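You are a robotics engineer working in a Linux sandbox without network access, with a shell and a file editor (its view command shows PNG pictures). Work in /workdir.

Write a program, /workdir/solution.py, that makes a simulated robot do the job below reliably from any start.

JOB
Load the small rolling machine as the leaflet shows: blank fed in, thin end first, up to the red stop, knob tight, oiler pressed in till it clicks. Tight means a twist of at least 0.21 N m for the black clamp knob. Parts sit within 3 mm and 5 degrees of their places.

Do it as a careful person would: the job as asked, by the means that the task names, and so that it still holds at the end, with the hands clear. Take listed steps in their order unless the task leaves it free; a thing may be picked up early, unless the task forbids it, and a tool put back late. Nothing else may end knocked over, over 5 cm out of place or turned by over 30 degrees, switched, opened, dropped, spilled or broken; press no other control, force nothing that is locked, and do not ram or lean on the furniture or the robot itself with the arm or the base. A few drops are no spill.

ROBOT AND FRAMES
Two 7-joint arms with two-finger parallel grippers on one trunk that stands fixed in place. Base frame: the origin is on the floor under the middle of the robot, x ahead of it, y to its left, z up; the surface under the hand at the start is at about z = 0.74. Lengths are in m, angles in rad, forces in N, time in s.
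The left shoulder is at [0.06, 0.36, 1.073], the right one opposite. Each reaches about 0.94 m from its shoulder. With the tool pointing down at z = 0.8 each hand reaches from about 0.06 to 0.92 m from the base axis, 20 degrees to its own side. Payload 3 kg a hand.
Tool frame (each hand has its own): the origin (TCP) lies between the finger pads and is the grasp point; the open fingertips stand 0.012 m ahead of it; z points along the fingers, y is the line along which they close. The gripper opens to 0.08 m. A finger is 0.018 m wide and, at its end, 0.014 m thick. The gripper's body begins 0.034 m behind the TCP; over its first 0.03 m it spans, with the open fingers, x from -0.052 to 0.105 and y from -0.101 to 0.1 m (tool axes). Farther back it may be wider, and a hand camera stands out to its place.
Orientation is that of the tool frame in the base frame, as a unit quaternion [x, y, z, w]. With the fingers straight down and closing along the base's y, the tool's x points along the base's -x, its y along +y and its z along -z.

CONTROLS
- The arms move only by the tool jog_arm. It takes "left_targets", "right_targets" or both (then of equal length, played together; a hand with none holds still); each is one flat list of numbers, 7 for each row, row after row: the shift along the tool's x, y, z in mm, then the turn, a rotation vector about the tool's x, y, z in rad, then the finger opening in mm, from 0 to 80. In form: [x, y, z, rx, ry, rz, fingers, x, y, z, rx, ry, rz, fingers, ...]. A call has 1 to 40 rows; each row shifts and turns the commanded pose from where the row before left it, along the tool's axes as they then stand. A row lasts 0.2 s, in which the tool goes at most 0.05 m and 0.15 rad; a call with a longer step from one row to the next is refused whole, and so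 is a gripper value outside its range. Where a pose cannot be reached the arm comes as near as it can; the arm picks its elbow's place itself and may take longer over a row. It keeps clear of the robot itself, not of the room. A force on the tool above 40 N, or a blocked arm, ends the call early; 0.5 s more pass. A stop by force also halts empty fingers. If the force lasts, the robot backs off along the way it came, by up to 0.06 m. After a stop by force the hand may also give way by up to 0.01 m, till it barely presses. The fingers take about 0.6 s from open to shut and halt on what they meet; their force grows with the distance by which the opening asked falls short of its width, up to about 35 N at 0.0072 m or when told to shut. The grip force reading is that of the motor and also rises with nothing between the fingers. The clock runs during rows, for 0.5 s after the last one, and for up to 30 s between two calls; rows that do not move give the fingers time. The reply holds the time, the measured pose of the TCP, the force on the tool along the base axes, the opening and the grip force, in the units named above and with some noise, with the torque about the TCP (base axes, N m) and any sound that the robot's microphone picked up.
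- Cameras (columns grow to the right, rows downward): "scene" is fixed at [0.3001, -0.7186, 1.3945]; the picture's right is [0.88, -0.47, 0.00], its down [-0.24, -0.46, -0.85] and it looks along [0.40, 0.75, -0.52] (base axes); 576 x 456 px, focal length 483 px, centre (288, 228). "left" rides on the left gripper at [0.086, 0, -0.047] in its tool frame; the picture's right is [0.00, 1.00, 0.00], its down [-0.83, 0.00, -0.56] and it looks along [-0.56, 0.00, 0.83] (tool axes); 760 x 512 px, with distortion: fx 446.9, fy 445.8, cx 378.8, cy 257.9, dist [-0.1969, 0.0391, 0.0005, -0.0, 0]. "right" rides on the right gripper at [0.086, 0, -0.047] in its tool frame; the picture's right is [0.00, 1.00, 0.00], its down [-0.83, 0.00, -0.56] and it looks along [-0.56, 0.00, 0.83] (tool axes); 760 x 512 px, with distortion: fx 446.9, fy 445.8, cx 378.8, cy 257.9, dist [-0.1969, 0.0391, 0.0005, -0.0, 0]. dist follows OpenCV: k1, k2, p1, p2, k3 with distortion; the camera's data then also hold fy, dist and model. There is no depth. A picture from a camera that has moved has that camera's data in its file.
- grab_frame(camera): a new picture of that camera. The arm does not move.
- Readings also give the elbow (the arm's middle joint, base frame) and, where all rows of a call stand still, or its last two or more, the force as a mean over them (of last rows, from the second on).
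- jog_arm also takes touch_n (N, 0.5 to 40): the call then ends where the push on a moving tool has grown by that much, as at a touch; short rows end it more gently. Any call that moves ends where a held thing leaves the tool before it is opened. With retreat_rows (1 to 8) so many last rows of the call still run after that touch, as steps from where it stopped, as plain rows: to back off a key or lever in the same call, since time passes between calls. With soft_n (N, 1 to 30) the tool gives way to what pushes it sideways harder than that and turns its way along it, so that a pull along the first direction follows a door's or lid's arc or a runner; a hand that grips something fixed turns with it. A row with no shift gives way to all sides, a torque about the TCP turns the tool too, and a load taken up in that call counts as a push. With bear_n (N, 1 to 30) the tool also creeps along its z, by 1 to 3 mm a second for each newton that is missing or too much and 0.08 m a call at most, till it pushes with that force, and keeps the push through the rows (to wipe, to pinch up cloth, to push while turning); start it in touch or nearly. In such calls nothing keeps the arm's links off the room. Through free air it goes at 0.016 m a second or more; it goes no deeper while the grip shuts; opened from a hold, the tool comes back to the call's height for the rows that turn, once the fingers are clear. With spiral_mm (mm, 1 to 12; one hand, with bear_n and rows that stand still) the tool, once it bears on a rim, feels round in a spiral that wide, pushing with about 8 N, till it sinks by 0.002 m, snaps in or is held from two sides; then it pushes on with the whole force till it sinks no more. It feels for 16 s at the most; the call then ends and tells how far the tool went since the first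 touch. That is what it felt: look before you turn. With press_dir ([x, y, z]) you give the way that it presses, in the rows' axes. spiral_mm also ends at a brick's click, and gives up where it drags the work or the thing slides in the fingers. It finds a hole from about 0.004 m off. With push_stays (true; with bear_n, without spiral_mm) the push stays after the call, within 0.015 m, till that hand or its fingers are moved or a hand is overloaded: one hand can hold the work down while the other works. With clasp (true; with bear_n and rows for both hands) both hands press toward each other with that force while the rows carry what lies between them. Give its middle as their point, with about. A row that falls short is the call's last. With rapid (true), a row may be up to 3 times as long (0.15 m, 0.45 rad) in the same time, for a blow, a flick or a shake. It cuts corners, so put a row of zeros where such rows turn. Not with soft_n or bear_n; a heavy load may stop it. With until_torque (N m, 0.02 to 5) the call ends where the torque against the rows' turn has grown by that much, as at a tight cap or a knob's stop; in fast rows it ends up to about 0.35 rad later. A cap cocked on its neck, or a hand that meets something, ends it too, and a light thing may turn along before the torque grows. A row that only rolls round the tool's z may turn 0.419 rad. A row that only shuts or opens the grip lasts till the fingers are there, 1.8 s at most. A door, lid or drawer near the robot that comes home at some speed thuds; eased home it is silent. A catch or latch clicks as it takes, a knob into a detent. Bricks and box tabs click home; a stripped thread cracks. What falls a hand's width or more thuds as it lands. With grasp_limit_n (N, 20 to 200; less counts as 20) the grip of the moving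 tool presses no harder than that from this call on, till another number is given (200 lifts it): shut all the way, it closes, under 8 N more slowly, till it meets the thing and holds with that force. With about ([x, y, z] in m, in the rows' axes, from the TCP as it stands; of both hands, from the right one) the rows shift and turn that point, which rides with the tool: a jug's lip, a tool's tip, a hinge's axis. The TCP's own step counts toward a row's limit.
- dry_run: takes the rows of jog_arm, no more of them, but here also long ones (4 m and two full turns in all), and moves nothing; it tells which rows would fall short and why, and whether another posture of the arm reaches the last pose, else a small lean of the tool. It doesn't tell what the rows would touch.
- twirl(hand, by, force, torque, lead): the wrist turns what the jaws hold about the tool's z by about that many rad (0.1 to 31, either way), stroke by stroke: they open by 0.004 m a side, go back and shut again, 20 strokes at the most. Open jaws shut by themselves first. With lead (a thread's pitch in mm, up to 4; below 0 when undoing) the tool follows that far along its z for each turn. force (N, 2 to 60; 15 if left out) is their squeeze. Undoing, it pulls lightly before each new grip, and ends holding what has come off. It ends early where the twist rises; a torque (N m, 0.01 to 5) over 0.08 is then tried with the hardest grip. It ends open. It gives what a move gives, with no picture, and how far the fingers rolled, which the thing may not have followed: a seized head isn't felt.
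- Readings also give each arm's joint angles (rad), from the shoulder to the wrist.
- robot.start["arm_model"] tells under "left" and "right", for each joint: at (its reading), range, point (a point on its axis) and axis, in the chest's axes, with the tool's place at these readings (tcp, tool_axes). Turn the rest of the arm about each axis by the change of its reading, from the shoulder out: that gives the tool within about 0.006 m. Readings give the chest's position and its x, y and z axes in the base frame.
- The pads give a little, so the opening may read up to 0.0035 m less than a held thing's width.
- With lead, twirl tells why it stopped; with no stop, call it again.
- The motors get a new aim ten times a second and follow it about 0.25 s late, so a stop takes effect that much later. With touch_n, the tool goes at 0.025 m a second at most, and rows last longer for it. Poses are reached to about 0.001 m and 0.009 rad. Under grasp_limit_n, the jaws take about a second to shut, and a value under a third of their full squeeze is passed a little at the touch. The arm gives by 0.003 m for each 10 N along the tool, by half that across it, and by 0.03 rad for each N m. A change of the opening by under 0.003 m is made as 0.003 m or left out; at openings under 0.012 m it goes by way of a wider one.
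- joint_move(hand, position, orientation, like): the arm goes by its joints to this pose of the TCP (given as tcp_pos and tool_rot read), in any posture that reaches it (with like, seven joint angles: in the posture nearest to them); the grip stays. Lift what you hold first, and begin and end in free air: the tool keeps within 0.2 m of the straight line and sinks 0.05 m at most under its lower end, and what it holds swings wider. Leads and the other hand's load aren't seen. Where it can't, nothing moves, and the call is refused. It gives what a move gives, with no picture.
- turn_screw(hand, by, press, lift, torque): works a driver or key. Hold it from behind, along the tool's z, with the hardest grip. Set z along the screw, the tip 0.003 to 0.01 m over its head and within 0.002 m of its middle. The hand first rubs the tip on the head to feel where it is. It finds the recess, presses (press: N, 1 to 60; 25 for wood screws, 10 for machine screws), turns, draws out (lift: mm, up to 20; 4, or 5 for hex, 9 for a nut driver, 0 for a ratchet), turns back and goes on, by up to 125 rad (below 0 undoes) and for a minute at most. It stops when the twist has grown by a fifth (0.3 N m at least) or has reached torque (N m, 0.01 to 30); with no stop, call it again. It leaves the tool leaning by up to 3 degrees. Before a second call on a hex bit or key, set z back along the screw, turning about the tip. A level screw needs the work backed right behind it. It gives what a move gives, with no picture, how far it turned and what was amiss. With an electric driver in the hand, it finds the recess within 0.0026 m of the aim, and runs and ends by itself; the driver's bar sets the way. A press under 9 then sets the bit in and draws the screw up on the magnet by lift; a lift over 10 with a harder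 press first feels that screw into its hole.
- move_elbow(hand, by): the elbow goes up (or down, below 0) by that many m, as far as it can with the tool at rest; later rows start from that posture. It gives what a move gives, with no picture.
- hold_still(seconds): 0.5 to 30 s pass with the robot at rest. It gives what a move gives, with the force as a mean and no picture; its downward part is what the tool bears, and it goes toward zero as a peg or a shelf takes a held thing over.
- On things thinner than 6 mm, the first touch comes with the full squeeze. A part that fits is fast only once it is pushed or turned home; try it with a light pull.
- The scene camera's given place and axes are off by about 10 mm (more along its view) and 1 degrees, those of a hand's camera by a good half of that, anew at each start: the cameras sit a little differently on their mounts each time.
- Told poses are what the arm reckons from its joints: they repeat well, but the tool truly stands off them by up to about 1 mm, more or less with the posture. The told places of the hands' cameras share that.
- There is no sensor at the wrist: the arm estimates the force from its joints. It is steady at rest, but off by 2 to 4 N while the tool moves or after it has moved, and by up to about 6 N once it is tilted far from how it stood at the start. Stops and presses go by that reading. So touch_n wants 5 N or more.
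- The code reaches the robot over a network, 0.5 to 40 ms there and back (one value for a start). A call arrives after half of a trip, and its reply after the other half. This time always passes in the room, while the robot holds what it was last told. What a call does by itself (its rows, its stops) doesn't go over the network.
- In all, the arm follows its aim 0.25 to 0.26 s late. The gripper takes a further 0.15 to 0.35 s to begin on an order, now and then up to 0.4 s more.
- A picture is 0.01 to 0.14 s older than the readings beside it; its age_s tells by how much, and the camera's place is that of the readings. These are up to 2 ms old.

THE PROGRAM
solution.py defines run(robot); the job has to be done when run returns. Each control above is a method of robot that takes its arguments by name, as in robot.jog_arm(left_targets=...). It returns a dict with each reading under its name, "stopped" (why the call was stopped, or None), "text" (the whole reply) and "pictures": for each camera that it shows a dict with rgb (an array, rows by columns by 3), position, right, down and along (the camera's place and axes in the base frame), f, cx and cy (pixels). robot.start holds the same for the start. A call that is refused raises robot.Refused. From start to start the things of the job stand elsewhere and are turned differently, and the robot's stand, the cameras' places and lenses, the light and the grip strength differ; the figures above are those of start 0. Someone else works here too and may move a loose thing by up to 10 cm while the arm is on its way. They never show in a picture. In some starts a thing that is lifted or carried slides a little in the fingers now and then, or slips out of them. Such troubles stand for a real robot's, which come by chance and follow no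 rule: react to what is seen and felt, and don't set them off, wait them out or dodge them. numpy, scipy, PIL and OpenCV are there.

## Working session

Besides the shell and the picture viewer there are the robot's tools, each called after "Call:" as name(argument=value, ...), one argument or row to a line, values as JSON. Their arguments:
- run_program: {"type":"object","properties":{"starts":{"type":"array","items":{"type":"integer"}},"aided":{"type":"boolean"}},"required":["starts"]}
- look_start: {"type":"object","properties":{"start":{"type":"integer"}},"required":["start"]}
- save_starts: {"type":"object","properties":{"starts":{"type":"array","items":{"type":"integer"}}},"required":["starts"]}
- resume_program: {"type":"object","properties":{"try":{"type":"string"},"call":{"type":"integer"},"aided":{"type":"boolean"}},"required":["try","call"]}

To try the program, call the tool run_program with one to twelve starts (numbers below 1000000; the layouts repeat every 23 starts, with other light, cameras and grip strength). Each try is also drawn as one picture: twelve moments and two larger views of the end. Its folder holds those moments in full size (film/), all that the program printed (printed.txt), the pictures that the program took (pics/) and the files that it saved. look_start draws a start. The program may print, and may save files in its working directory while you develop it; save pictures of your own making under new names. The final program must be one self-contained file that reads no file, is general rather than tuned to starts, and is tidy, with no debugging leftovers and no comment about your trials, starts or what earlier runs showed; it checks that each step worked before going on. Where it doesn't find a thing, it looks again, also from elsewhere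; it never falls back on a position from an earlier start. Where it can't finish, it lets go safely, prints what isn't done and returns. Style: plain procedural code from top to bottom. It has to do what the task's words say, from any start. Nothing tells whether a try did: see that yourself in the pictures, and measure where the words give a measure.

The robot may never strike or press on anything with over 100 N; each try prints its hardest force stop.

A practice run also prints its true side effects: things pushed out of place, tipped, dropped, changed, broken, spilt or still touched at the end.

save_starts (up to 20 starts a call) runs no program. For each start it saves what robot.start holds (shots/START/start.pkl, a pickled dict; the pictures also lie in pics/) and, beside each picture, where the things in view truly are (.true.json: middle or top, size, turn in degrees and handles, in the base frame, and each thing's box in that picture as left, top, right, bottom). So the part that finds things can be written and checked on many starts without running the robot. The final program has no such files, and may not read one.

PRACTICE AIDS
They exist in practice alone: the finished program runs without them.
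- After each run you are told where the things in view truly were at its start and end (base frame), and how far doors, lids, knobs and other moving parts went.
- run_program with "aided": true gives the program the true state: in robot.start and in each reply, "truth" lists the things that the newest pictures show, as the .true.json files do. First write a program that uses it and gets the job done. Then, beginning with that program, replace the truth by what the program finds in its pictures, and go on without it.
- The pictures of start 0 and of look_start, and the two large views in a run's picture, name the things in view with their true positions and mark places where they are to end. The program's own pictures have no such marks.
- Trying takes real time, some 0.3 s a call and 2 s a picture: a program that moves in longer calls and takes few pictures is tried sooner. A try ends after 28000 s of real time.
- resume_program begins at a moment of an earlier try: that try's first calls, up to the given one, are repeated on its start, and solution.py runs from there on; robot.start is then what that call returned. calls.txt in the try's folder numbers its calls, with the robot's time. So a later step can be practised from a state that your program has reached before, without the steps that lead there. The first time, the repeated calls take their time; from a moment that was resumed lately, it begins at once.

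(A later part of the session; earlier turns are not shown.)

```bash
cd /workdir && cat src/85_steps.py src/90_job.py
```

```text
# ---------------------------------------------------------------- the steps of the leaflet

# For each kind of part: the way in which it enters its place, how far, and how far short of it the jaws let go.
ENTRY = {"rest": (-EZ, 6, 0), "stop": (-EZ, 12, 0), "bush": (EY, 26, 8), "blank": (-EZ, 14, 0), "pusher": (-EZ, 76, 0),
         "knob": (-EZ, 8, 8), "oiler": (-EZ, 9, 0), "guard": (-EZ, 12, 0)}
SIDEWAYS = sorted(product(range(-3, 4), repeat=2), key=lambda shifts: np.hypot(*shifts))[:37]


def machine_way(way):
    return SCENE["machine"][:3, :3] @ way


def drop_off(name):
    """Where the jaws let go of the part."""
    way, _, short = ENTRY[kind(name)]
    return frame(-machine_way(way * short + EY * FEED * (name == "blank"))) @ place_of(name)


def in_place(name):
    return max(np.array(apart(name, PARTS[name], place_of(name))) / (3.2, 5.0)) < 1 or name == "knob" and started(name)


def started(name):
    """Whether the part is in its place, or on the way into it."""
    if name not in WAY_IN:
        return in_place(name)
    own, (first, last) = inv(place_of(name)) @ PARTS[name], WAY_IN[name]
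    return np.hypot(*own[:2, 3]) < 3.5 and first < own[2, 3] < last and angle_between(own[:3, 2], EZ) < 6


def end_options(name, left_out=()):
    """The grasps with which the part can be brought into its place, and the knob turned there."""
    way, depth, short = ENTRY[kind(name)]
    end, before = drop_off(name), -machine_way(way) * (depth - short + 4)
    others = surroundings(name, *left_out)
    changes = {"bush": [frame(before)], "knob": spun(np.eye(4), end[:3, 3], (-50, 50))}.get(name, ())
    poses = spun(end, end[:3, 3], range(0, 60, 10) if name == "knob" else (0,))
    return options(name, poses, obstacle_map(others + [(model_of(name), end)]),
                   [(change, np.eye(4), obstacle_map(others)) for change in changes], (end[:3, 3] + before, height_map(others)))


def watch(name, views, changes=(np.eye(4),)):
    """Fits a part on the machine to close views, trying these changes of its pose; gives the machine as seen there."""
    machine = steadied(views)
    fit = fit_near(name, [machine @ inv(SCENE["machine"]) @ PARTS[name] @ change for change in changes], views)
    log("   watch", name, "%.2f" % fit["merit"], p6(inv(machine @ PLACES[name]) @ nearest_twin(name, fit["pose"], place_of(name))))
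    if fit["merit"] < SEEN:
        lose(name)
        raise Trouble(f"the {name} is not where it was left")
    PARTS[name] = SCENE["machine"] @ inv(machine) @ fit["pose"]
    return machine


def widest_stroke(hand, tool, centre):
    """The longest clockwise turn, up to 210 degrees, that the hand can make about the stud, as tool poses."""
    tools = spun(tool, centre, np.arange(720, 0, -7.5))
    tight = room_for(hand, tools, np.full(len(tools), 33.0), obstacle_map(surroundings("knob")))[0]
    runs = ndimage.label((strain(hand, tools) < 2.5) & np.isfinite(tight))[0]
    stroke = tools[runs == np.bincount(runs, minlength=2)[1:].argmax() + 1]
    return stroke[max(len(stroke) - 29, 0) // 2:][:29]


def start_thread(plan):
    """Sets the held knob on the stud and turns it, till a light pull shows that the thread has caught."""
    hand = plan["hand"]
    stroke = widest_stroke(hand, tool_for(hand, plan["end"]), plan["end"][:3, 3])[:21]
    if len(stroke) < 5:
        raise Trouble("the hand cannot turn the knob as it holds it")
    for u, v in SIDEWAYS[:5]:
        goal = shift(u, v, 0) @ bring({**plan, "end": stroke[0] @ HELD[hand][1]}, -EZ, 0)
        move(hand, [tool_for(hand, raised(goal, 3))])
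        stopped = feel(hand, tool_for(hand, raised(goal, -3)), 6, 1.5)
        log("   on stud", bool(stopped), p6(inv(goal) @ held_pose(hand)), reading(hand, "force"), len(stroke))
        follow(hand, spun(AIM[hand], goal[:3, 3], -7.5 * np.arange(1, len(stroke))), until_torque=0.5)
        low = tool_pose(hand)
        log("   turned", p6(inv(goal) @ held_pose(hand)), reading(hand, "force"))
        follow(hand, [low, raised(low, 2), raised(low, 4)], still=2)
        log("   pull", p6(inv(goal) @ held_pose(hand)), reading(hand, "force"))
        if tool_pose(hand)[2, 3] - low[2, 3] < 2.3:
            follow(hand, [low])
            return
    raise Trouble("the knob's thread does not catch")


def insert(plan):
    """Carries the held part to its opening and feels it in."""
    hand, name = plan["hand"], plan["name"]
    way, depth, short = ENTRY[kind(name)]
    way, depth = machine_way(way), depth - short
    goal = bring(plan, way, depth)
    if name == "blank":
        feel(hand, tool_for(hand, goal), 6)
    elif name == "bush":
        feel(hand, tool_for(hand, find_opening(hand, goal, way, depth, 13, SIDEWAYS)), 12)
    elif name == "pusher":
        goal = find_opening(hand, goal, way, depth, 8, SIDEWAYS)
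        feel(hand, tool_for(hand, raised(goal, 12)), 15, 4)
        push_home(hand, find_opening(hand, goal, way, 6, 3.5, [(0, 0)] * 5, 5), way, 10)
    elif name == "oiler":
        HEARD.clear()
        feel(hand, tool_for(hand, raised(find_opening(hand, goal, way, depth, 3.5, SIDEWAYS), -11)), 28, 1.5)
    elif name == "stop":
        push_home(hand, find_opening(hand, goal, way, depth, 6, SIDEWAYS), way, 10)
    else:
        push_home(hand, find_opening(hand, goal, way, depth, 3.5, SIDEWAYS[:9], 3.5), way, 10)
    log("   left at", p6(inv(goal) @ held_pose(hand)), reading(hand, "force"))


def put_in(plan):
    """Leaves the held part in its place, or on the way into it, and sees that it stays there."""
    hand, name = plan["hand"], plan["name"]
    start_thread(plan) if name == "knob" else insert(plan)
    view = let_go(hand, plan["release"])
    changes = [shift(0, 0, z) for z in ((0, -4, 4, 8) if name in WAY_IN else (0,))]
    watch(name, [view] if shows(view, name) else views_round(middle_of(name)), changes)


def still_to_go(name):
    """How far a part that enters along its own axis stands short of its place."""
    return abs((inv(place_of(name)) @ PARTS[name])[2, 3])


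def get_behind(name, rear, way, changes):
    """Sets the shut fingers behind a part, after a look at it; gives the hand and its pose when the part is home."""
    short = still_to_go(name)
    cost, hand, tool = fingers_at(name, carry(place_of(name), [(0, 0, rear)]) - way * short, way, short)
    if np.isinf(cost):
        raise Trouble(f"the fingers cannot get at the {name}")
    home = frame(way * short) @ tool
    JAWS[hand] = 50.0
    travel(hand, hover(hand, frame(-way * 8) @ tool))
    view = snap(hand)
    if shows(view, name):
        home = watch(name, [view], changes) @ inv(SCENE["machine"]) @ home
    if not started(name):
        raise Trouble(f"the {name} does not lie as it should")
    behind = frame(-way * (still_to_go(name) + 8)) @ home
    set_jaws(hand, 0)
    move(hand, line(AIM[hand], hover(hand, behind)))
    lower(hand, behind)
    return hand, home


def stand_back(hand, name, way, changes):
    """Draws the fingers back from a part that they have pushed, and sees whether it is home."""
    move(hand, line(AIM[hand], frame(-way * 12) @ tool_pose(hand), 4))
    rise(hand)
    JAWS[hand] = 50.0
    follow(hand, [], still=2)
    PARTS[name] = place_of(name)
    views = [snap(hand)]
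    watch(name, views if shows(views[0], name) else views_round(middle_of(name)), changes)
    if still_to_go(name) > 1.8:
        raise Trouble(f"the {name} is not yet home")


def push_bush():
    way, changes = machine_way(EY), [shift(0, 0, z) for z in (0, -4, -8)]
    hand, home = get_behind("bush", -12, way, changes)
    stopped = feel(hand, frame(way * 7) @ home, 22)
    log("   bush pushed", stopped, p6(tool_pose(hand))[:3] - home[:3, 3], reading(hand, "force"))
    stand_back(hand, "bush", way, changes)


def feed_blank():
    way = machine_way(EY)
    changes = [shift(0, 0, z) @ turn(EX, flip) for flip in (0, 180) for z in (0, -4, 4, -8, 8, -14, 14, -20, 20)]
    hand, home = get_behind("blank", -150, way, changes)
    stopped = feel(hand, frame(-way * 5) @ home, 14, 4)
    log("   blank pushed", stopped, p6(tool_pose(hand))[:3] - home[:3, 3], reading(hand, "force"))
    PARTS["blank"] = frame(way * ((tool_pose(hand)[:3, 3] - home[:3, 3]) @ way)) @ place_of("blank")
    if stopped:
        raise Trouble("the blank sticks")
    feel(hand, frame(way * 0.6) @ home, 8, 2.8)
    log("   blank home", p6(tool_pose(hand))[:3] - home[:3, 3], reading(hand, "force"))
    stand_back(hand, "blank", way, changes[:5])


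def tighten_knob():
    """Turns the knob stroke by stroke, till it is down on the pusher and no longer follows the fingers."""
    centre, turns = carry(place_of("knob"), (0, 0, 20)), [turn(EZ, yaw) for yaw in (0, 15, 30, 45)]
    strokes = [(hand, widest_stroke(hand, frame(centre) @ DOWN @ turn(EY, lean), centre), abs(lean))
               for hand in JAWS for lean in (0, 10, -10, 20, -20, 30, -30)]
    hand, stroke, _ = max(strokes, key=lambda s: len(s[1]) - s[2] / 3)
    log("   strokes", hand, len(stroke), _)
    if len(stroke) < 5:
        raise Trouble("no hand can turn the knob")
    JAWS[hand] = 48.0
    travel(hand, hover(hand, stroke[0]))
    stroke = watch("knob", [snap(hand)], turns) @ inv(SCENE["machine"]) @ stroke
    lower(hand, stroke[0])
    watch("knob", [snap(hand)], turns)
    idle = 0
    for _ in range(80):
        before = PARTS["knob"]
        rows = len(stroke) - 1 if still_to_go("knob") > 1.5 else 12 if len(stroke) > 12 and not idle else 4
        set_jaws(hand, 0)
        stopped = follow(hand, stroke[1:rows + 1], until_torque=0.4)
        log("   stroke", rows, bool(stopped), reading(hand, "force"), reading(hand, "torque"), width(hand), reading(hand, "grip_force"))
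        set_jaws(hand, 48)
        reached = int(np.argmin([miss(pose, tool_pose(hand))[1] for pose in stroke]))
        move(hand, stroke[reached::-1], still=1)
        watch("knob", [snap(hand)], turns)
        idle = idle + 1 if still_to_go("knob") < 1.2 and apart("knob", PARTS["knob"], before)[1] < 10 else 0
        if idle == 2:
            mark_("tight")
            return rise(hand)
    raise Trouble("the knob does not get tight")


def clicked():
    return any(word in sound for sound in HEARD for word in ("snap", "click"))


def press_oiler():
    """Presses on the oiler's cap with the shut fingers, unless it has clicked already."""
    if not clicked():
        changes = [shift(0, 0, z) for z in (0, 3)]
        hand, home = get_behind("oiler", 46, -EZ, changes)
        stopped = feel(hand, raised(home, -14), 31, 1.2)
        log("   oiler pressed", stopped, p6(tool_pose(hand))[:3] - home[:3, 3], reading(hand, "force"))
        stand_back(hand, "oiler", -EZ, changes)
    if not clicked():
        raise Trouble("the oiler has not clicked")


FINISH = {"bush": push_bush, "blank": feed_blank, "knob": tighten_knob, "oiler": press_oiler}

# ---------------------------------------------------------------- making room

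FUMBLES = {}                          # for each part, how often in a row it could not be picked up
AWKWARD = 11.0                        # the cost from which it is worth moving another part out of the way


def covered(name, pose, margin, left_out):
    """Whether another loose part stands over this one at that pose, or within the margin of doing so."""
    heights = height_map([(model_of(n), PARTS[n]) for n in loose_parts() if n != name and n not in left_out])
    points = carry(pose, SKINS[kind(name)])
    return (height_at(widened(heights, margin), points) > points[:, 2].clip(SCENE["bench"]) + 12).any()


def taking_cost(name, left_out=()):
    return np.inf if covered(name, PARTS[name], 0, left_out) else least(start_options(name, left_out))


def fitting_cost(name, left_out=()):
    if covered(name, drop_off(name), 30 if name == "blank" else 12, left_out):
        return np.inf
    return least(end_options(name, left_out))


def neighbours(name, pose, within):
    """The other loose parts that come so near to this one at that pose, the nearest first."""
    points = carry(pose, SKINS[kind(name)][::7])[:, None, :2]
    gaps = {other: np.linalg.norm(points - carry(PARTS[other], SKINS[kind(other)][::7])[:, :2], axis=-1).min()
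            for other in loose_parts() if other != name}
    return sorted([other for other in gaps if gaps[other] < within], key=gaps.get)


def hindrance(name, pose, cost_of):
    """The loose part without which it would be clearly easier to handle this one at that pose, if there is one."""
    cost = cost_of(name)
    near = neighbours(name, pose, 150) if cost > AWKWARD else []
    for left_out in [[other] for other in near] + [near] * (len(near) > 1):
        if cost_of(name, left_out) < cost - 3:
            return left_out[0]
    return None


def hemmed_in_by(name):
    """A later part that would be hard to take once this one is fitted, if there is one."""
    for other in neighbours(name, place_of(name), 110):
        now = taking_cost(other, loose_parts())
        lying, PARTS[name] = PARTS[name], place_of(name)
        DONE.append(name)
        then = taking_cost(other, loose_parts())
        PARTS[DONE.pop()] = lying
        if then > max(AWKWARD, now + 3):
            return other
    return None


def next_move(name):
    """The next move toward getting this part fitted: the part to move, the plan for it, and how that ends."""
    other = hindrance(name, drop_off(name), fitting_cost) or hemmed_in_by(name)
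    mover = other or name
    for _ in range(2):
        mover = hindrance(mover, PARTS[mover], taking_cost) or mover
    starts, aside = start_options(mover), other or mover != name
    if np.isinf(least(starts)) or FUMBLES.get(mover, 0) >= 3:
        return mover, None, nudge
    ends = end_options(mover, loose_parts() if aside else ())
    direct = best_move(mover, starts, ends)
    if aside or np.isinf(direct["cost"]) or askew(direct):
        direct = {"cost": np.inf}
    detour = by_way_of_bench(mover, starts, ends) if direct["cost"] > 9 else {"cost": np.inf}
    log("   plan", name, "via", other, mover, direct.get("hand"), "direct %.1f detour %.1f" % (direct["cost"], detour["cost"]))
    if np.isinf(min(direct["cost"], detour["cost"])):
        return mover, None, nudge
    if direct["cost"] < detour["cost"] + 3:
        return mover, direct, put_in
    return mover, detour, set_down_roughly if askew(detour) else set_down


def choose_rest():
    """The two rests are alike: the one that is easier to take goes in first."""
    rests = ["front rest", "rear rest"]
    if not any(started(name) for name in rests) and taking_cost(rests[1]) < taking_cost(rests[0]):
        PARTS.update(zip(rests, [PARTS[name] for name in reversed(rests)]))


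# ---------------------------------------------------------------- the job

TRIES = 10                            # attempts at one step before it is given up


def work_on(name):
    """One attempt to get a part fitted, from wherever it is."""
    free_hands()
    for _ in range(6):
        find_missing()
        if name == "front rest" and "rear rest" not in DONE:
            choose_rest()
        if started(name):
            mark_("finish " + name)
            return FINISH[name]() if name in FINISH else None
        mover, plan, finish = next_move(name)
        if plan is None:
            FUMBLES[mover] = 0
            nudge(mover)
        else:
            FUMBLES[mover] = FUMBLES.get(mover, 0) + 1
            pick(plan)
            FUMBLES[mover] = 0
            finish(plan)
    raise Trouble(f"the {name} has not got to its place")


def free_hands():
    """After a trouble: puts down what is still held, and lifts both hands clear."""
    for hand in JAWS:
        if hand in HELD:
            if feel(hand, hover(hand, tool_pose(hand)), 14, 4):
                let_go(hand, width(hand) + 12)
            else:
                put_back(hand)
        elif miss(tool_pose(hand), hover(hand, tool_pose(hand)))[0] > 31 or JAWS[hand] < width(hand) - 4:
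            if JAWS[hand] < width(hand) - 4:
                set_jaws(hand, width(hand) + 12)
            rise(hand)


def get_bearings(views):
    """Looks the bench over, and finds the machine, the leaflet and the parts; the views so far tell where to look."""
    free_hands()
    for hand in JAWS:
        find_mount(hand, views)
    SCENE["machine"] = spot_machine(views, SCENE["bench"])[1]
    views[:] = survey()
    machine = calibrate(spot_machine(views, SCENE["bench"])[1], views, [])
    log(p6(machine), [p6(m) for m in MOUNT.values()], edge_support(MACHINE, machine, views, []))
    if edge_support(MACHINE, machine, views, [])[0] < SEEN:
        raise Trouble("the machine is not to be seen")
    SCENE.update(machine=machine, bench=machine[2, 3])
    SCENE.update(leaflet=find_leaflet(views), top=find_top(views))
    for name in SEARCH_ORDER:
        find(name, views)


def inspect():
    """Looks the loaded machine over; a part that is not in its place counts as not done."""
    views = views_round(carry(SCENE["machine"], (0, -200, 60))) + views_round(carry(SCENE["machine"], (0, 0, 80)))
    for name in PLACES:
        fit = best_fit(kind(name), [PARTS[name]], views, surroundings(name))
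        PARTS[name] = fit["pose"]
        log("   inspect", name, "%.2f" % fit["merit"], np.round(apart(name, fit["pose"], place_of(name)), 1))
        if fit["merit"] < 0.2 or not in_place(name):
            DONE.remove(name)
            lose(name)


def attempt(what, step, *arguments):
    """Runs a step, and tells whether it went without trouble."""
    try:
        step(*arguments)
    except Trouble as trouble:
        log("TROUBLE", trouble)
        print(f"{what}: {trouble}")
        return False
    return True


def load_machine():
    """Works through the leaflet, trying each step again after a trouble, and looks the result over."""
    tries = dict.fromkeys(PLACES, 0)
    while len(DONE) < len(PLACES):
        name = next(n for n in PLACES if n not in DONE)
        tries[name] += 1
        if tries[name] > TRIES:
            return
        mark_(name)
        if attempt(name, work_on, name):
            DONE.append(name)
        if len(DONE) == len(PLACES):
            attempt("last look", inspect)


def withdraw():
    free_hands()
    for hand in JAWS:
        park(hand)


def run(robot):
    views = connect(robot)
    if any(attempt("first look", get_bearings, views) for _ in range(3)):
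        load_machine()
    if not any(attempt("withdrawing", withdraw) for _ in range(3)):
        print("The hands could not be drawn clear.")
    left = [name for name in PLACES if name not in DONE]
    print(f"Not done: {', '.join(left)}." if left else "The machine is loaded.")
```

```bash
cd /workdir && cat src/30_see.py; cat dev/hook_log.py dev/hook_r.py dev/hook_v.py dev/hook_t.py; cat tools/build.sh tools/lg
```

```text
# ---------------------------------------------------------------- pictures

MOUNT = {"left": np.eye(4), "right": np.eye(4)}       # how each camera truly sits, against how it is told


def make_view(hand, picture, tool, opening):
    """A hand camera's picture with its place, the fingers that hide a part of it, and its colour slopes."""
    u, _, vt = np.linalg.svd(np.array([picture["right"], picture["down"], picture["along"]], float).T)
    rgb = cv2.GaussianBlur(picture["rgb"].astype(np.float32), (0, 0), 0.7)
    level = cv2.blur(cv2.dilate(rgb, np.ones((9, 9))) + cv2.erode(rgb, np.ones((9, 9))), (3, 3)) / 2 + 25
    gx, gy = (cv2.Sobel(rgb, cv2.CV_32F, *d, scale=1 / 8) / level for d in ((1, 0), (0, 1)))
    return {"hand": hand, "told": frame(np.array(picture["position"]) * 1000, u @ vt), "off": np.eye(4),
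            "focal": np.array([picture["f"], picture.get("fy", picture["f"])]),
            "centre": np.array([picture["cx"], picture["cy"]]), "dist": np.array(picture["dist"], float),
            "tool": tool, "fingers": [(FINGER, tool @ turn(EZ, a) @ shift(0, opening / 2, 0)) for a in (0, 180)],
            "rgb": rgb, "slopes": np.dstack([(gx * gx).mean(2), (gx * gy).mean(2), (gy * gy).mean(2)])}


def camera(view):
    return view["told"] @ MOUNT[view["hand"]] @ view["off"]


def project(view, points):
    """The pixels of these points, and which of them lie in the picture."""
    local = carry(inv(camera(view)), points)
    depth = np.maximum(local[..., 2], 1.0)
    x, y = (local[..., 0] / depth).clip(-1.5, 1.5), (local[..., 1] / depth).clip(-1.5, 1.5)
    k1, k2, p1, p2, k3 = view["dist"]
    r2 = x * x + y * y
    bulge = 1 + r2 * (k1 + r2 * (k2 + r2 * k3))
    pixels = np.stack([x * bulge + 2 * p1 * x * y + p2 * (r2 + 2 * x * x),
                       y * bulge + 2 * p2 * x * y + p1 * (r2 + 2 * y * y)], -1) * view["focal"] + view["centre"]
    inside = (local[..., 2] > 20) & (pixels > 4).all(-1) & (pixels < np.array(view["rgb"].shape[1::-1]) - 5).all(-1)
    return pixels, inside


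def sample(image, pixels):
    flat = pixels.reshape(-1, 2).astype(np.float32)
    padded = np.resize(flat, (len(flat) // 1024 + 1, 1024, 2)) if len(flat) else np.zeros((1, 1, 2), np.float32)
    values = cv2.remap(image, padded, None, cv2.INTER_LINEAR, borderMode=cv2.BORDER_REPLICATE)
    return values.reshape(-1, *image.shape[2:])[:len(flat)].reshape(pixels.shape[:-1] + image.shape[2:])


def seen_edges(model, pose, view, others):
    """The model's edge points that this view shows: their numbers, places, pixels and normals in the picture."""
    eye = camera(view)[:3, 3]
    to_eye = carry(inv(pose), eye) - model["at"]
    front1, front2 = (to_eye * model["n1"]).sum(1) > 0, (to_eye * model["n2"]).sum(1) > 0
    index = np.nonzero((front1 != front2) | (model["sharp"] & front1))[0]
    points = carry(pose, model["at"][index])
    pixels, keep = project(view, points)
    for other, other_pose in [(model, pose)] + view["fingers"] + others:
        keep[keep] = ~hidden_by(other, other_pose, points[keep], eye)
    index, points, pixels = index[keep], points[keep], pixels[keep]
    way = project(view, points + model["way"][index] @ pose[:3, :3].T)[0] - pixels
    normals = way[:, ::-1] * (1, -1) / (np.linalg.norm(way, axis=1, keepdims=True) + 1e-9)
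    return index, points, pixels, normals


def edge_strength(view, pixels, normals):
    xx, xy, yy = np.moveaxis(sample(view["slopes"], pixels), -1, 0)
    nx, ny = normals[..., 0], normals[..., 1]
    across = np.maximum(xx * nx * nx + 2 * xy * nx * ny + yy * ny * ny, 0)
    return np.sqrt(across) - np.sqrt(np.maximum(xx + yy - across, 0))


def best_slide(view, pixels, normals, slide):
    """The shift of a whole outline, up to slide pixels, that lays most of it on edges."""
    pixels, normals = pixels[::len(pixels) // 400 + 1], normals[::len(pixels) // 400 + 1]
    steps = np.arange(-slide, slide + 1.0)
    strength = edge_strength(view, pixels[:, None] + steps[:, None] * normals[:, None], normals[:, None])
    strength = ndimage.gaussian_filter1d(strength.clip(0, 0.08), 1.0, axis=1)
    shifts = np.stack(np.meshgrid(steps, steps), -1).reshape(-1, 2)
    shifts = shifts[np.linalg.norm(shifts, axis=1) <= slide]
    gain = strength[np.arange(len(pixels)), np.round(shifts @ normals.T).astype(int) + slide].sum(1)
    return shifts[(gain * (1 - 0.1 * np.linalg.norm(shifts, axis=1) / slide)).argmax()]


def match_edges(model, pose, view, others, reach, slide=0):
    """Looks across each edge point, up to reach pixels, for the edge in the picture.

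    Gives the points, the pixels by which a shift of each would move it, its offset and a weight."""
    index, points, pixels, normals = seen_edges(model, pose, view, others)
    slid = best_slide(view, pixels, normals, slide) if slide and len(index) else np.zeros(2)
    steps = np.arange(-reach - 1.0, reach + 2)
    strength = edge_strength(view, (pixels + slid)[:, None] + steps[:, None] * normals[:, None], normals[:, None])
    before, here, after = strength[:, :-2], strength[:, 1:-1], strength[:, 2:]
    merit = np.where((here > before) & (here >= after), np.sqrt(here.clip(0, 0.15)), 0)
    best = (merit * np.exp(-(steps[1:-1] / reach) ** 2)).argmax(1)
    pick = np.arange(len(best)), best
    bend = np.minimum(before[pick] - 2 * here[pick] + after[pick], -1e-9)
    offset = normals @ slid + steps[1:-1][best] + (0.5 * (before[pick] - after[pick]) / bend).clip(-0.5, 0.5)
    weight = np.where(merit[pick] > 0, ((here[pick] - 0.008) / 0.03).clip(0, 1), 0)
    slope = np.stack([((project(view, points + e)[0] - pixels) * normals).sum(1) for e in np.eye(3)], 1)
    return {"index": index, "points": points, "slope": slope, "offset": offset, "weight": weight}


def twist_rows(found, pose):
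    """How the offsets change as the points shift along and turn about the axes of that pose."""
    axes = pose[:3, :3]
    return np.hstack([found["slope"] @ axes, np.cross(found["points"] - pose[:3, 3], found["slope"]) @ axes])


def robust_step(rows, offset, weight, stiffness, drift, scale):
    """The step that removes the offsets, held back by a spring to where the fit began; strays count little."""
    step = np.zeros(rows.shape[1])
    for ease in (8, 3, 1.5, 1, 1):
        w = weight / (1 + ((offset - rows @ step) / (scale * ease)) ** 2) ** 2
        step = np.linalg.solve((rows.T * w) @ rows + np.diag(stiffness), rows.T @ (w * offset) - stiffness * drift)
    return step


def find_mount(hand, views):
    """Sets a camera's mount roughly, by where its pictures show the pads of the open fingers."""
    views = [v for v in views if v["hand"] == hand]
    MOUNT[hand] = np.eye(4)
    steady = cv2.GaussianBlur(np.median([v["slopes"] for v in views], axis=0), (0, 0), 2.5)
    view = {**views[0], "fingers": [], "slopes": steady}
    fingers = [(pad, pose) for pad, (_, pose) in zip(PADS, views[0]["fingers"])]
    points = np.vstack([carry(pose, pad["at"][::2]) for pad, pose in fingers])
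    ways = np.vstack([pad["way"][::2] @ pose[:3, :3].T for pad, pose in fingers])
    shifts = np.mgrid[-21:21.1:1.4, -21:21.1:1.4, -32:32.1:2].reshape(3, -1).T
    points = points - (shifts @ view["told"][:3, :3].T)[:, None]
    pixels, inside = project(view, points)
    along = project(view, points + ways)[0] - pixels
    normals = along[..., ::-1] * (1, -1) / np.linalg.norm(along, axis=-1, keepdims=True)
    gain = (edge_strength(view, pixels, normals).clip(0, 0.1) * inside).sum(1)
    MOUNT[hand] = shift(*shifts[gain.argmax()])


def calibrate(machine, views, others):
    """Fits the machine's pose, both cameras' mounts and each view's small error of pose together."""
    hands = list(MOUNT)
    spread = np.r_[50, 50, 3, 1e-4, 1e-4, 0.1, np.tile([10, 10, 15, 0.012, 0.012, 0.012], 2),
                   np.tile([0.6, 0.6, 0.6, 8e-4, 8e-4, 8e-4], len(views))]
    for reach, slide in ((3, 20), (3, 12), (3, 6), (3, 3), (3, 0), (2, 0), (2, 0)):
        rows, offset, weight = [], [], []
        for i, view in enumerate(views):
            bare = {**view, "fingers": [], "off": np.eye(4)}
            found = [match_edges(MACHINE, machine, view, others, reach, slide)]
            found += [match_edges(pad, pose, bare, [], reach, slide // 3) for pad, (_, pose) in zip(PADS, view["fingers"])]
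            for edges in found:
                row = np.zeros((len(edges["offset"]), len(spread)))
                mount = 6 + 6 * hands.index(view["hand"])
                row[:, mount:mount + 6] = -twist_rows(edges, camera(view))
                if edges is found[0]:
                    row[:, :6], row[:, 18 + 6 * i:24 + 6 * i] = twist_rows(edges, machine), row[:, mount:mount + 6]
                rows.append(row), offset.append(edges["offset"]), weight.append(edges["weight"])
        drift = np.concatenate([np.zeros(6)] + [np.r_[p[:3, 3], rotvec(p)]
                                                for p in [MOUNT[h] for h in hands] + [v["off"] for v in views]])
        step = robust_step(np.vstack(rows), np.concatenate(offset), 0.2 * np.concatenate(weight),
                           spread ** -2.0, drift, 0.5 + max(reach, slide / 2) / 3).reshape(-1, 6)
        machine = nudged(machine, step[0])
        for hand, change in zip(hands, step[1:3]):
            MOUNT[hand] = nudged(MOUNT[hand], change)
        for view, change in zip(views, step[3:]):
            view["off"] = nudged(view["off"], change)
    return machine


def refine(model, pose, views, others, spread, passes, axes=np.eye(3), pivot=None):
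    """Fits a thing's pose to the pictures; spread tells how far it may be off along and about these axes."""
    origin = frame(carry(pose, model["middle"]) if pivot is None else pivot, axes)
    drift = np.zeros(6)
    for reach, slide in passes:
        found = [match_edges(model, pose, v, others, reach, slide) for v in views]
        step = robust_step(np.vstack([twist_rows(f, origin) for f in found]),
                           np.concatenate([f["offset"] for f in found]),
                           0.3 * np.concatenate([f["weight"] for f in found]),
                           np.asarray(spread, float) ** -2, drift, 0.5 + reach / 3)
        moved = nudged(origin, step)
        pose, origin, drift = moved @ inv(origin) @ pose, frame(moved[:3, 3], axes), drift + step
    return pose


def edge_support(model, pose, views, others):
    """The share of the model's visible edges that the pictures bear out, and how many points were in view."""
    found = [match_edges(model, pose, v, others, 2) for v in views]
    good = np.concatenate([f["weight"] * np.exp(-(f["offset"] / 1.2) ** 2) for f in found])
    return good.sum() / max(len(good), 1), len(good)


# ---------------------------------------------------------------- colours

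BENCH_TINT = {}                       # the bench's colour in each camera, against which all others are judged
CELL = 4.0
PLAN_X, PLAN_Y = np.arange(440, 1090, CELL), np.arange(-780, 660, CELL)
PLAN = np.stack(np.meshgrid(PLAN_X, PLAN_Y, indexing="ij"), -1)


def outline_mask(view, things, grow):
    """The pixels that these things cover."""
    mask = np.zeros(view["rgb"].shape[:2], np.uint8)
    for model, pose in things:
        for part in model["solids"]:
            corners = carry(pose, part["corners"])
            if len(corners) <= 12:
                share = np.linspace(0, 1, 7)[:, None, None, None]
                corners = (corners * share + corners[:, None] * (1 - share)).reshape(-1, 3)
            corners = corners[carry(inv(camera(view)), corners)[:, 2] > 10]
            if len(corners) > 2:
                cv2.fillConvexPoly(mask, cv2.convexHull(project(view, corners)[0].round().astype(np.int32)), 1)
    return cv2.dilate(mask, np.ones((2 * grow + 1,) * 2, np.uint8)) > 0


def colours(view):
    """For each colour of the job, where the picture shows it."""
    if "colours" not in view:
        level = np.log(view["rgb"] + 6)
        tint = np.dstack([level[..., 0] - level[..., 1], level[..., 0] - level[..., 2]])
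        free = ~outline_mask(view, view["fingers"], 12)
        if view["hand"] not in BENCH_TINT:
            lit = tint[free & (level[..., 1] > np.percentile(level[..., 1], 30)) & (tint[..., 0] > -0.1)]
            BENCH_TINT[view["hand"]] = np.median(lit[lit[:, 1] > np.percentile(lit[:, 1], 80)], axis=0)
        rg, rb = np.moveaxis(tint - BENCH_TINT[view["hand"]], -1, 0)
        bench = (np.abs(rg) < 0.07) & (np.abs(rb) < 0.15)
        light = level[..., 1] - np.median(level[..., 1][bench] if bench.mean() > 0.02 else level[..., 1])
        red = rg > 0.62
        green = (rg < -0.35) & (rb - rg > -0.12)
        blue = (rb < -0.8) & (rb - rg < -0.33)
        plain = (rb < -0.17) & ~green & ~blue
        view["free"] = free
        view["colours"] = {"red": red, "green": green, "blue": blue, "bench": bench,
                           "gold": ((rb > 0.25) | (rg > 0.14)) & ~red,
                           "black": plain & (light < -0.55), "grey": plain & (light > -0.7)}
    return view["colours"]


def colour_votes(view, colour, points, blind=None):
    """For each point whether the picture shows that colour there, and whether it can tell."""
    shown = colours(view)[colour]
    pixels, counts = project(view, points)
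    column, row = np.moveaxis(np.where(counts[..., None], pixels, 0).round().astype(int), -1, 0)
    counts &= view["free"][row, column] if blind is None else (view["free"] & ~blind)[row, column]
    return shown[row, column] & counts, counts


def plan_view(views, colour, heights, blinds=None):
    """Over the bench, the share of the pictures that show that colour at these heights."""
    points = np.dstack([PLAN, np.broadcast_to(heights, PLAN.shape[:2])])
    votes = [colour_votes(v, colour, points, b) for v, b in zip(views, blinds or [None] * len(views))]
    return (np.sum([v[0] for v in votes], 0) / (np.sum([v[1] for v in votes], 0) + 0.3)).astype(np.float32)


def best_overlay(patches, yaws, z):
    """Where a pattern of rectangles, each on its plan view and with its weight, fits best: the score and the pose."""
    size = int(max(np.abs(box).max() for _, box, _ in patches) * 1.2 / CELL) + 2
    x, y = np.meshgrid(*[np.arange(-size, size + 1) * CELL] * 2, indexing="ij")
    best = -np.inf, None
    for yaw in yaws:
        c, s = np.cos(np.radians(yaw)), np.sin(np.radians(yaw))
        u, v = c * x + s * y, c * y - s * x
        score = 0
        for plan, (x0, x1, y0, y1), weight in patches:
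            kernel = ((u >= x0) & (u <= x1) & (v >= y0) & (v <= y1)).astype(np.float32)
            score = score + cv2.filter2D(plan, -1, kernel * weight / kernel.sum(), borderType=cv2.BORDER_CONSTANT)
        if score.max() > best[0]:
            best = score.max(), shift(*PLAN[np.unravel_index(score.argmax(), score.shape)], z) @ turn(EZ, yaw)
    return best


def spot_machine(views, bench_z):
    """The machine by its pattern: a bright rail with dark pockets, the dark lid and the black rack beside it."""
    grey, black = (plan_view(views, c, bench_z + RAIL_Z) for c in ("grey", "black"))
    low_bench, low_black = (plan_view(views, c, bench_z + 2) for c in ("bench", "black"))
    lid = plan_view(views, "black", bench_z + 123)
    return best_overlay([(grey, (-30, 44, -180, -120), 0.2), (grey, (-92, -60, -20, 10), 0.1),
                         *[(black, (-18, 18, y - 10, y + 10), 0.1) for y in (*REST_YS, STUD[1])],
                         (lid, (-88, 88, 120, 205), 0.15), (low_black, (-120, -80, -365, -75), 0.1),
                         (low_black, (-178, -132, 20, 125), 0.1), (low_bench, (-30, 44, -335, -315), 0.05)],
                        range(-12, 13, 3), bench_z)




import pickle as _pk, time as _tm
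np.set_printoptions(suppress=True, precision=2, linewidth=200)
_N = [0]
_make_view = make_view
def make_view(hand, picture, tool, opening):
    v = _make_view(hand, picture, tool, opening)
    v["n"] = _N[0]
    pic = dict(picture); pic["rgb"] = cv2.imencode(".png", np.asarray(picture["rgb"]))[1]
    _pk.dump(dict(hand=hand, picture=pic, tool=tool, opening=opening, MOUNT=MOUNT, SCENE=SCENE, PARTS=PARTS, HELD=HELD, BENCH_TINT=BENCH_TINT, JAWS=JAWS, SHOULDER=SHOULDER, LAST_SEEN=LAST_SEEN, AIM=AIM, DONE=DONE, t=LINK["reply"]["t"]), open("v%03d.pkl" % _N[0], "wb"))
    log("   [view %d %s]" % (_N[0], hand))
    _N[0] += 1
    return v


def log(*a):
    with open("log.txt", "a") as f:
        print("%6.1f #%d" % (LINK["reply"]["t"], len(_N) - 1), *a, file=f)


def p6(P):
    return np.r_[P[:3, 3], np.degrees(rotvec(P))]


_order = order
def order(control, **k):
    r = _order(control, **k)
    _N.append(0)
    extra = [l for l in r["text"].split("\n") if not l.startswith(("t:", "left_", "right_", "chest", "left joints allow", "right joints allow", "stops so far"))]
    if extra: log("      ~", control, " | ".join(extra).replace("the force on the tool changed by as much as was asked; the commanded pose now lies on the row's line, as far along as the tool got", "TOUCH")[:400], [x for x in r if not x.startswith(("left_", "right_", "chest", "left joints", "right joints", "stopped in")) and x not in ("t", "text", "stopped", "pictures", "truth", "stops so far")])
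    return r


_snap = snap
def snap(hand):
    r = LINK["robot"].grab_frame(camera=hand)
    _N.append(0)
    v = make_view(hand, r["pictures"][hand], tool_pose(hand), width(hand))
    if "truth" in r:
        T = r["truth"]
        _pk.dump(T, open("t%03d.pkl" % v["n"], "wb"))
    return v


def mark_(what):
    _pk.dump(dict(MOUNT=MOUNT, SCENE=SCENE, PARTS=PARTS, HELD=HELD, BENCH_TINT=BENCH_TINT, JAWS=JAWS, SHOULDER=SHOULDER, LAST_SEEN=LAST_SEEN, AIM=AIM, DONE=DONE), open("s%03d.pkl" % (len(_N) - 1), "wb"))
    log("=====", what, "call", len(_N) - 1)


def restore(robot, f, call=0):
    d = _pk.load(open(f, "rb"))
    for k in ("MOUNT", "SCENE", "PARTS", "HELD", "BENCH_TINT", "JAWS", "SHOULDER", "AIM", "LAST_SEEN"):
        if k in d:
            globals()[k].clear(); globals()[k].update(d[k])
    DONE[:] = d.get("DONE", [])
    LINK.update(robot=robot, reply=robot.start)
    if not AIM:
        AIM.update({h: tool_pose(h) for h in JAWS})
    if not SHOULDER:
        SHOULDER.update(left=np.array([60, 360, 1073.]), right=np.array([60, -360, 1073.]))
    for h in HELD: JAWS[h] = 0.0
    _N.extend([0] * call)


def glob_(run, f):
    import glob
    return glob.glob("/workdir/runs/%s*/%s" % (run, f))[0]


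def run(robot):
    run_, call = open("/workdir/dev/resume.txt").read().split()
    restore(robot, glob_(run_, "s%03d.pkl" % int(call)), int(call))
    load_machine()


def restore_view(robot, run_, call):
    import re
    d = glob_(run_, "log.txt")[:-8]
    n = [int(m[2]) for m in (re.match(r"\s*[\d.]+ #(\d+)\s+\[view (\d+)", l) for l in open(d + "/log.txt")) if m and int(m[1]) <= call][-1]
    restore(robot, d + "/v%03d.pkl" % n, call)
    AIM.update({h: tool_pose(h) for h in JAWS})


def glob_(run, f):
    import glob
    return glob.glob("/workdir/runs/%s*/%s" % (run, f))[0]


_order2 = order
_TOR = {"rng": None, "left": None, "name": None, "count": {}}
import os as _os
_P, _WHO = open("/workdir/dev/torture.txt").read().split(None, 1)
def order(control, **k):
    if _TOR["rng"] is None:
        _TOR["rng"] = np.random.default_rng(int(_tm.time()))
    hands = [h for h in HELD if h + "_targets" in k]
    if not HELD:
        _TOR["name"] = None
    if not hands:
        return _order2(control, **k)
    h = hands[0]; name = HELD[h][0]; rng = _TOR["rng"]
    if _TOR["name"] != name:
        _TOR["name"] = name
        ok = rng.random() < float(_P) and _TOR["count"].get(name, 0) < 2 and (kind(name) in _WHO or "all" in _WHO)
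        _TOR["left"] = int(rng.integers(3, 30)) if ok else 10 ** 6
    rows = np.reshape(k[h + "_targets"], (-1, 7)).copy()
    if _TOR["left"] >= len(rows):
        _TOR["left"] -= len(rows)
        return _order2(control, **k)
    r0 = _TOR["left"]; _TOR["left"] = 10 ** 6
    _TOR["count"][name] = _TOR["count"].get(name, 0) + 1
    rows = np.vstack([rows[:r0 + 3], np.zeros((3, 7))])[:min(r0 + 3, 40)]
    rows[r0:, 6] = width(h) + 8
    k = dict(k); k[h + "_targets"] = rows.ravel().tolist()
    _order2(control, **k)
    r = dict(_order2("jog_arm", **{h + "_targets": [0.0] * 7}))
    r["stopped"] = "torture"; r["text"] = "left the tool"
    log("   TORTURE drop", name, p6(inv(SCENE["machine"]) @ held_pose(h))[:3])
    LINK["reply"] = r
    return r
#!/bin/bash
# usage: build.sh [dev hook files...]  -> solution.py
cd /workdir; cat src/*.py "$@" > solution.py; python -c "import ast;ast.parse(open('solution.py').read())" && wc -l solution.py
#!/bin/bash
# lg RUN[_startS] [from-pattern] [width]
f=$(ls -d /workdir/runs/$1* | head -1)/log.txt
grep -v "TOUCH \[\]\|\[view" $f | sed 's/  */ /g; s/\[ /[/g; s/ \]/]/g; s/stopped in row [0-9]* ([a-z]* hand): the force on the tool changed by as much as was asked[^[]*/TOUCH /' | awk -v p="$2" 'p==""||index($0,p){f=1} f' | cut -c1-${3:-170}
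```

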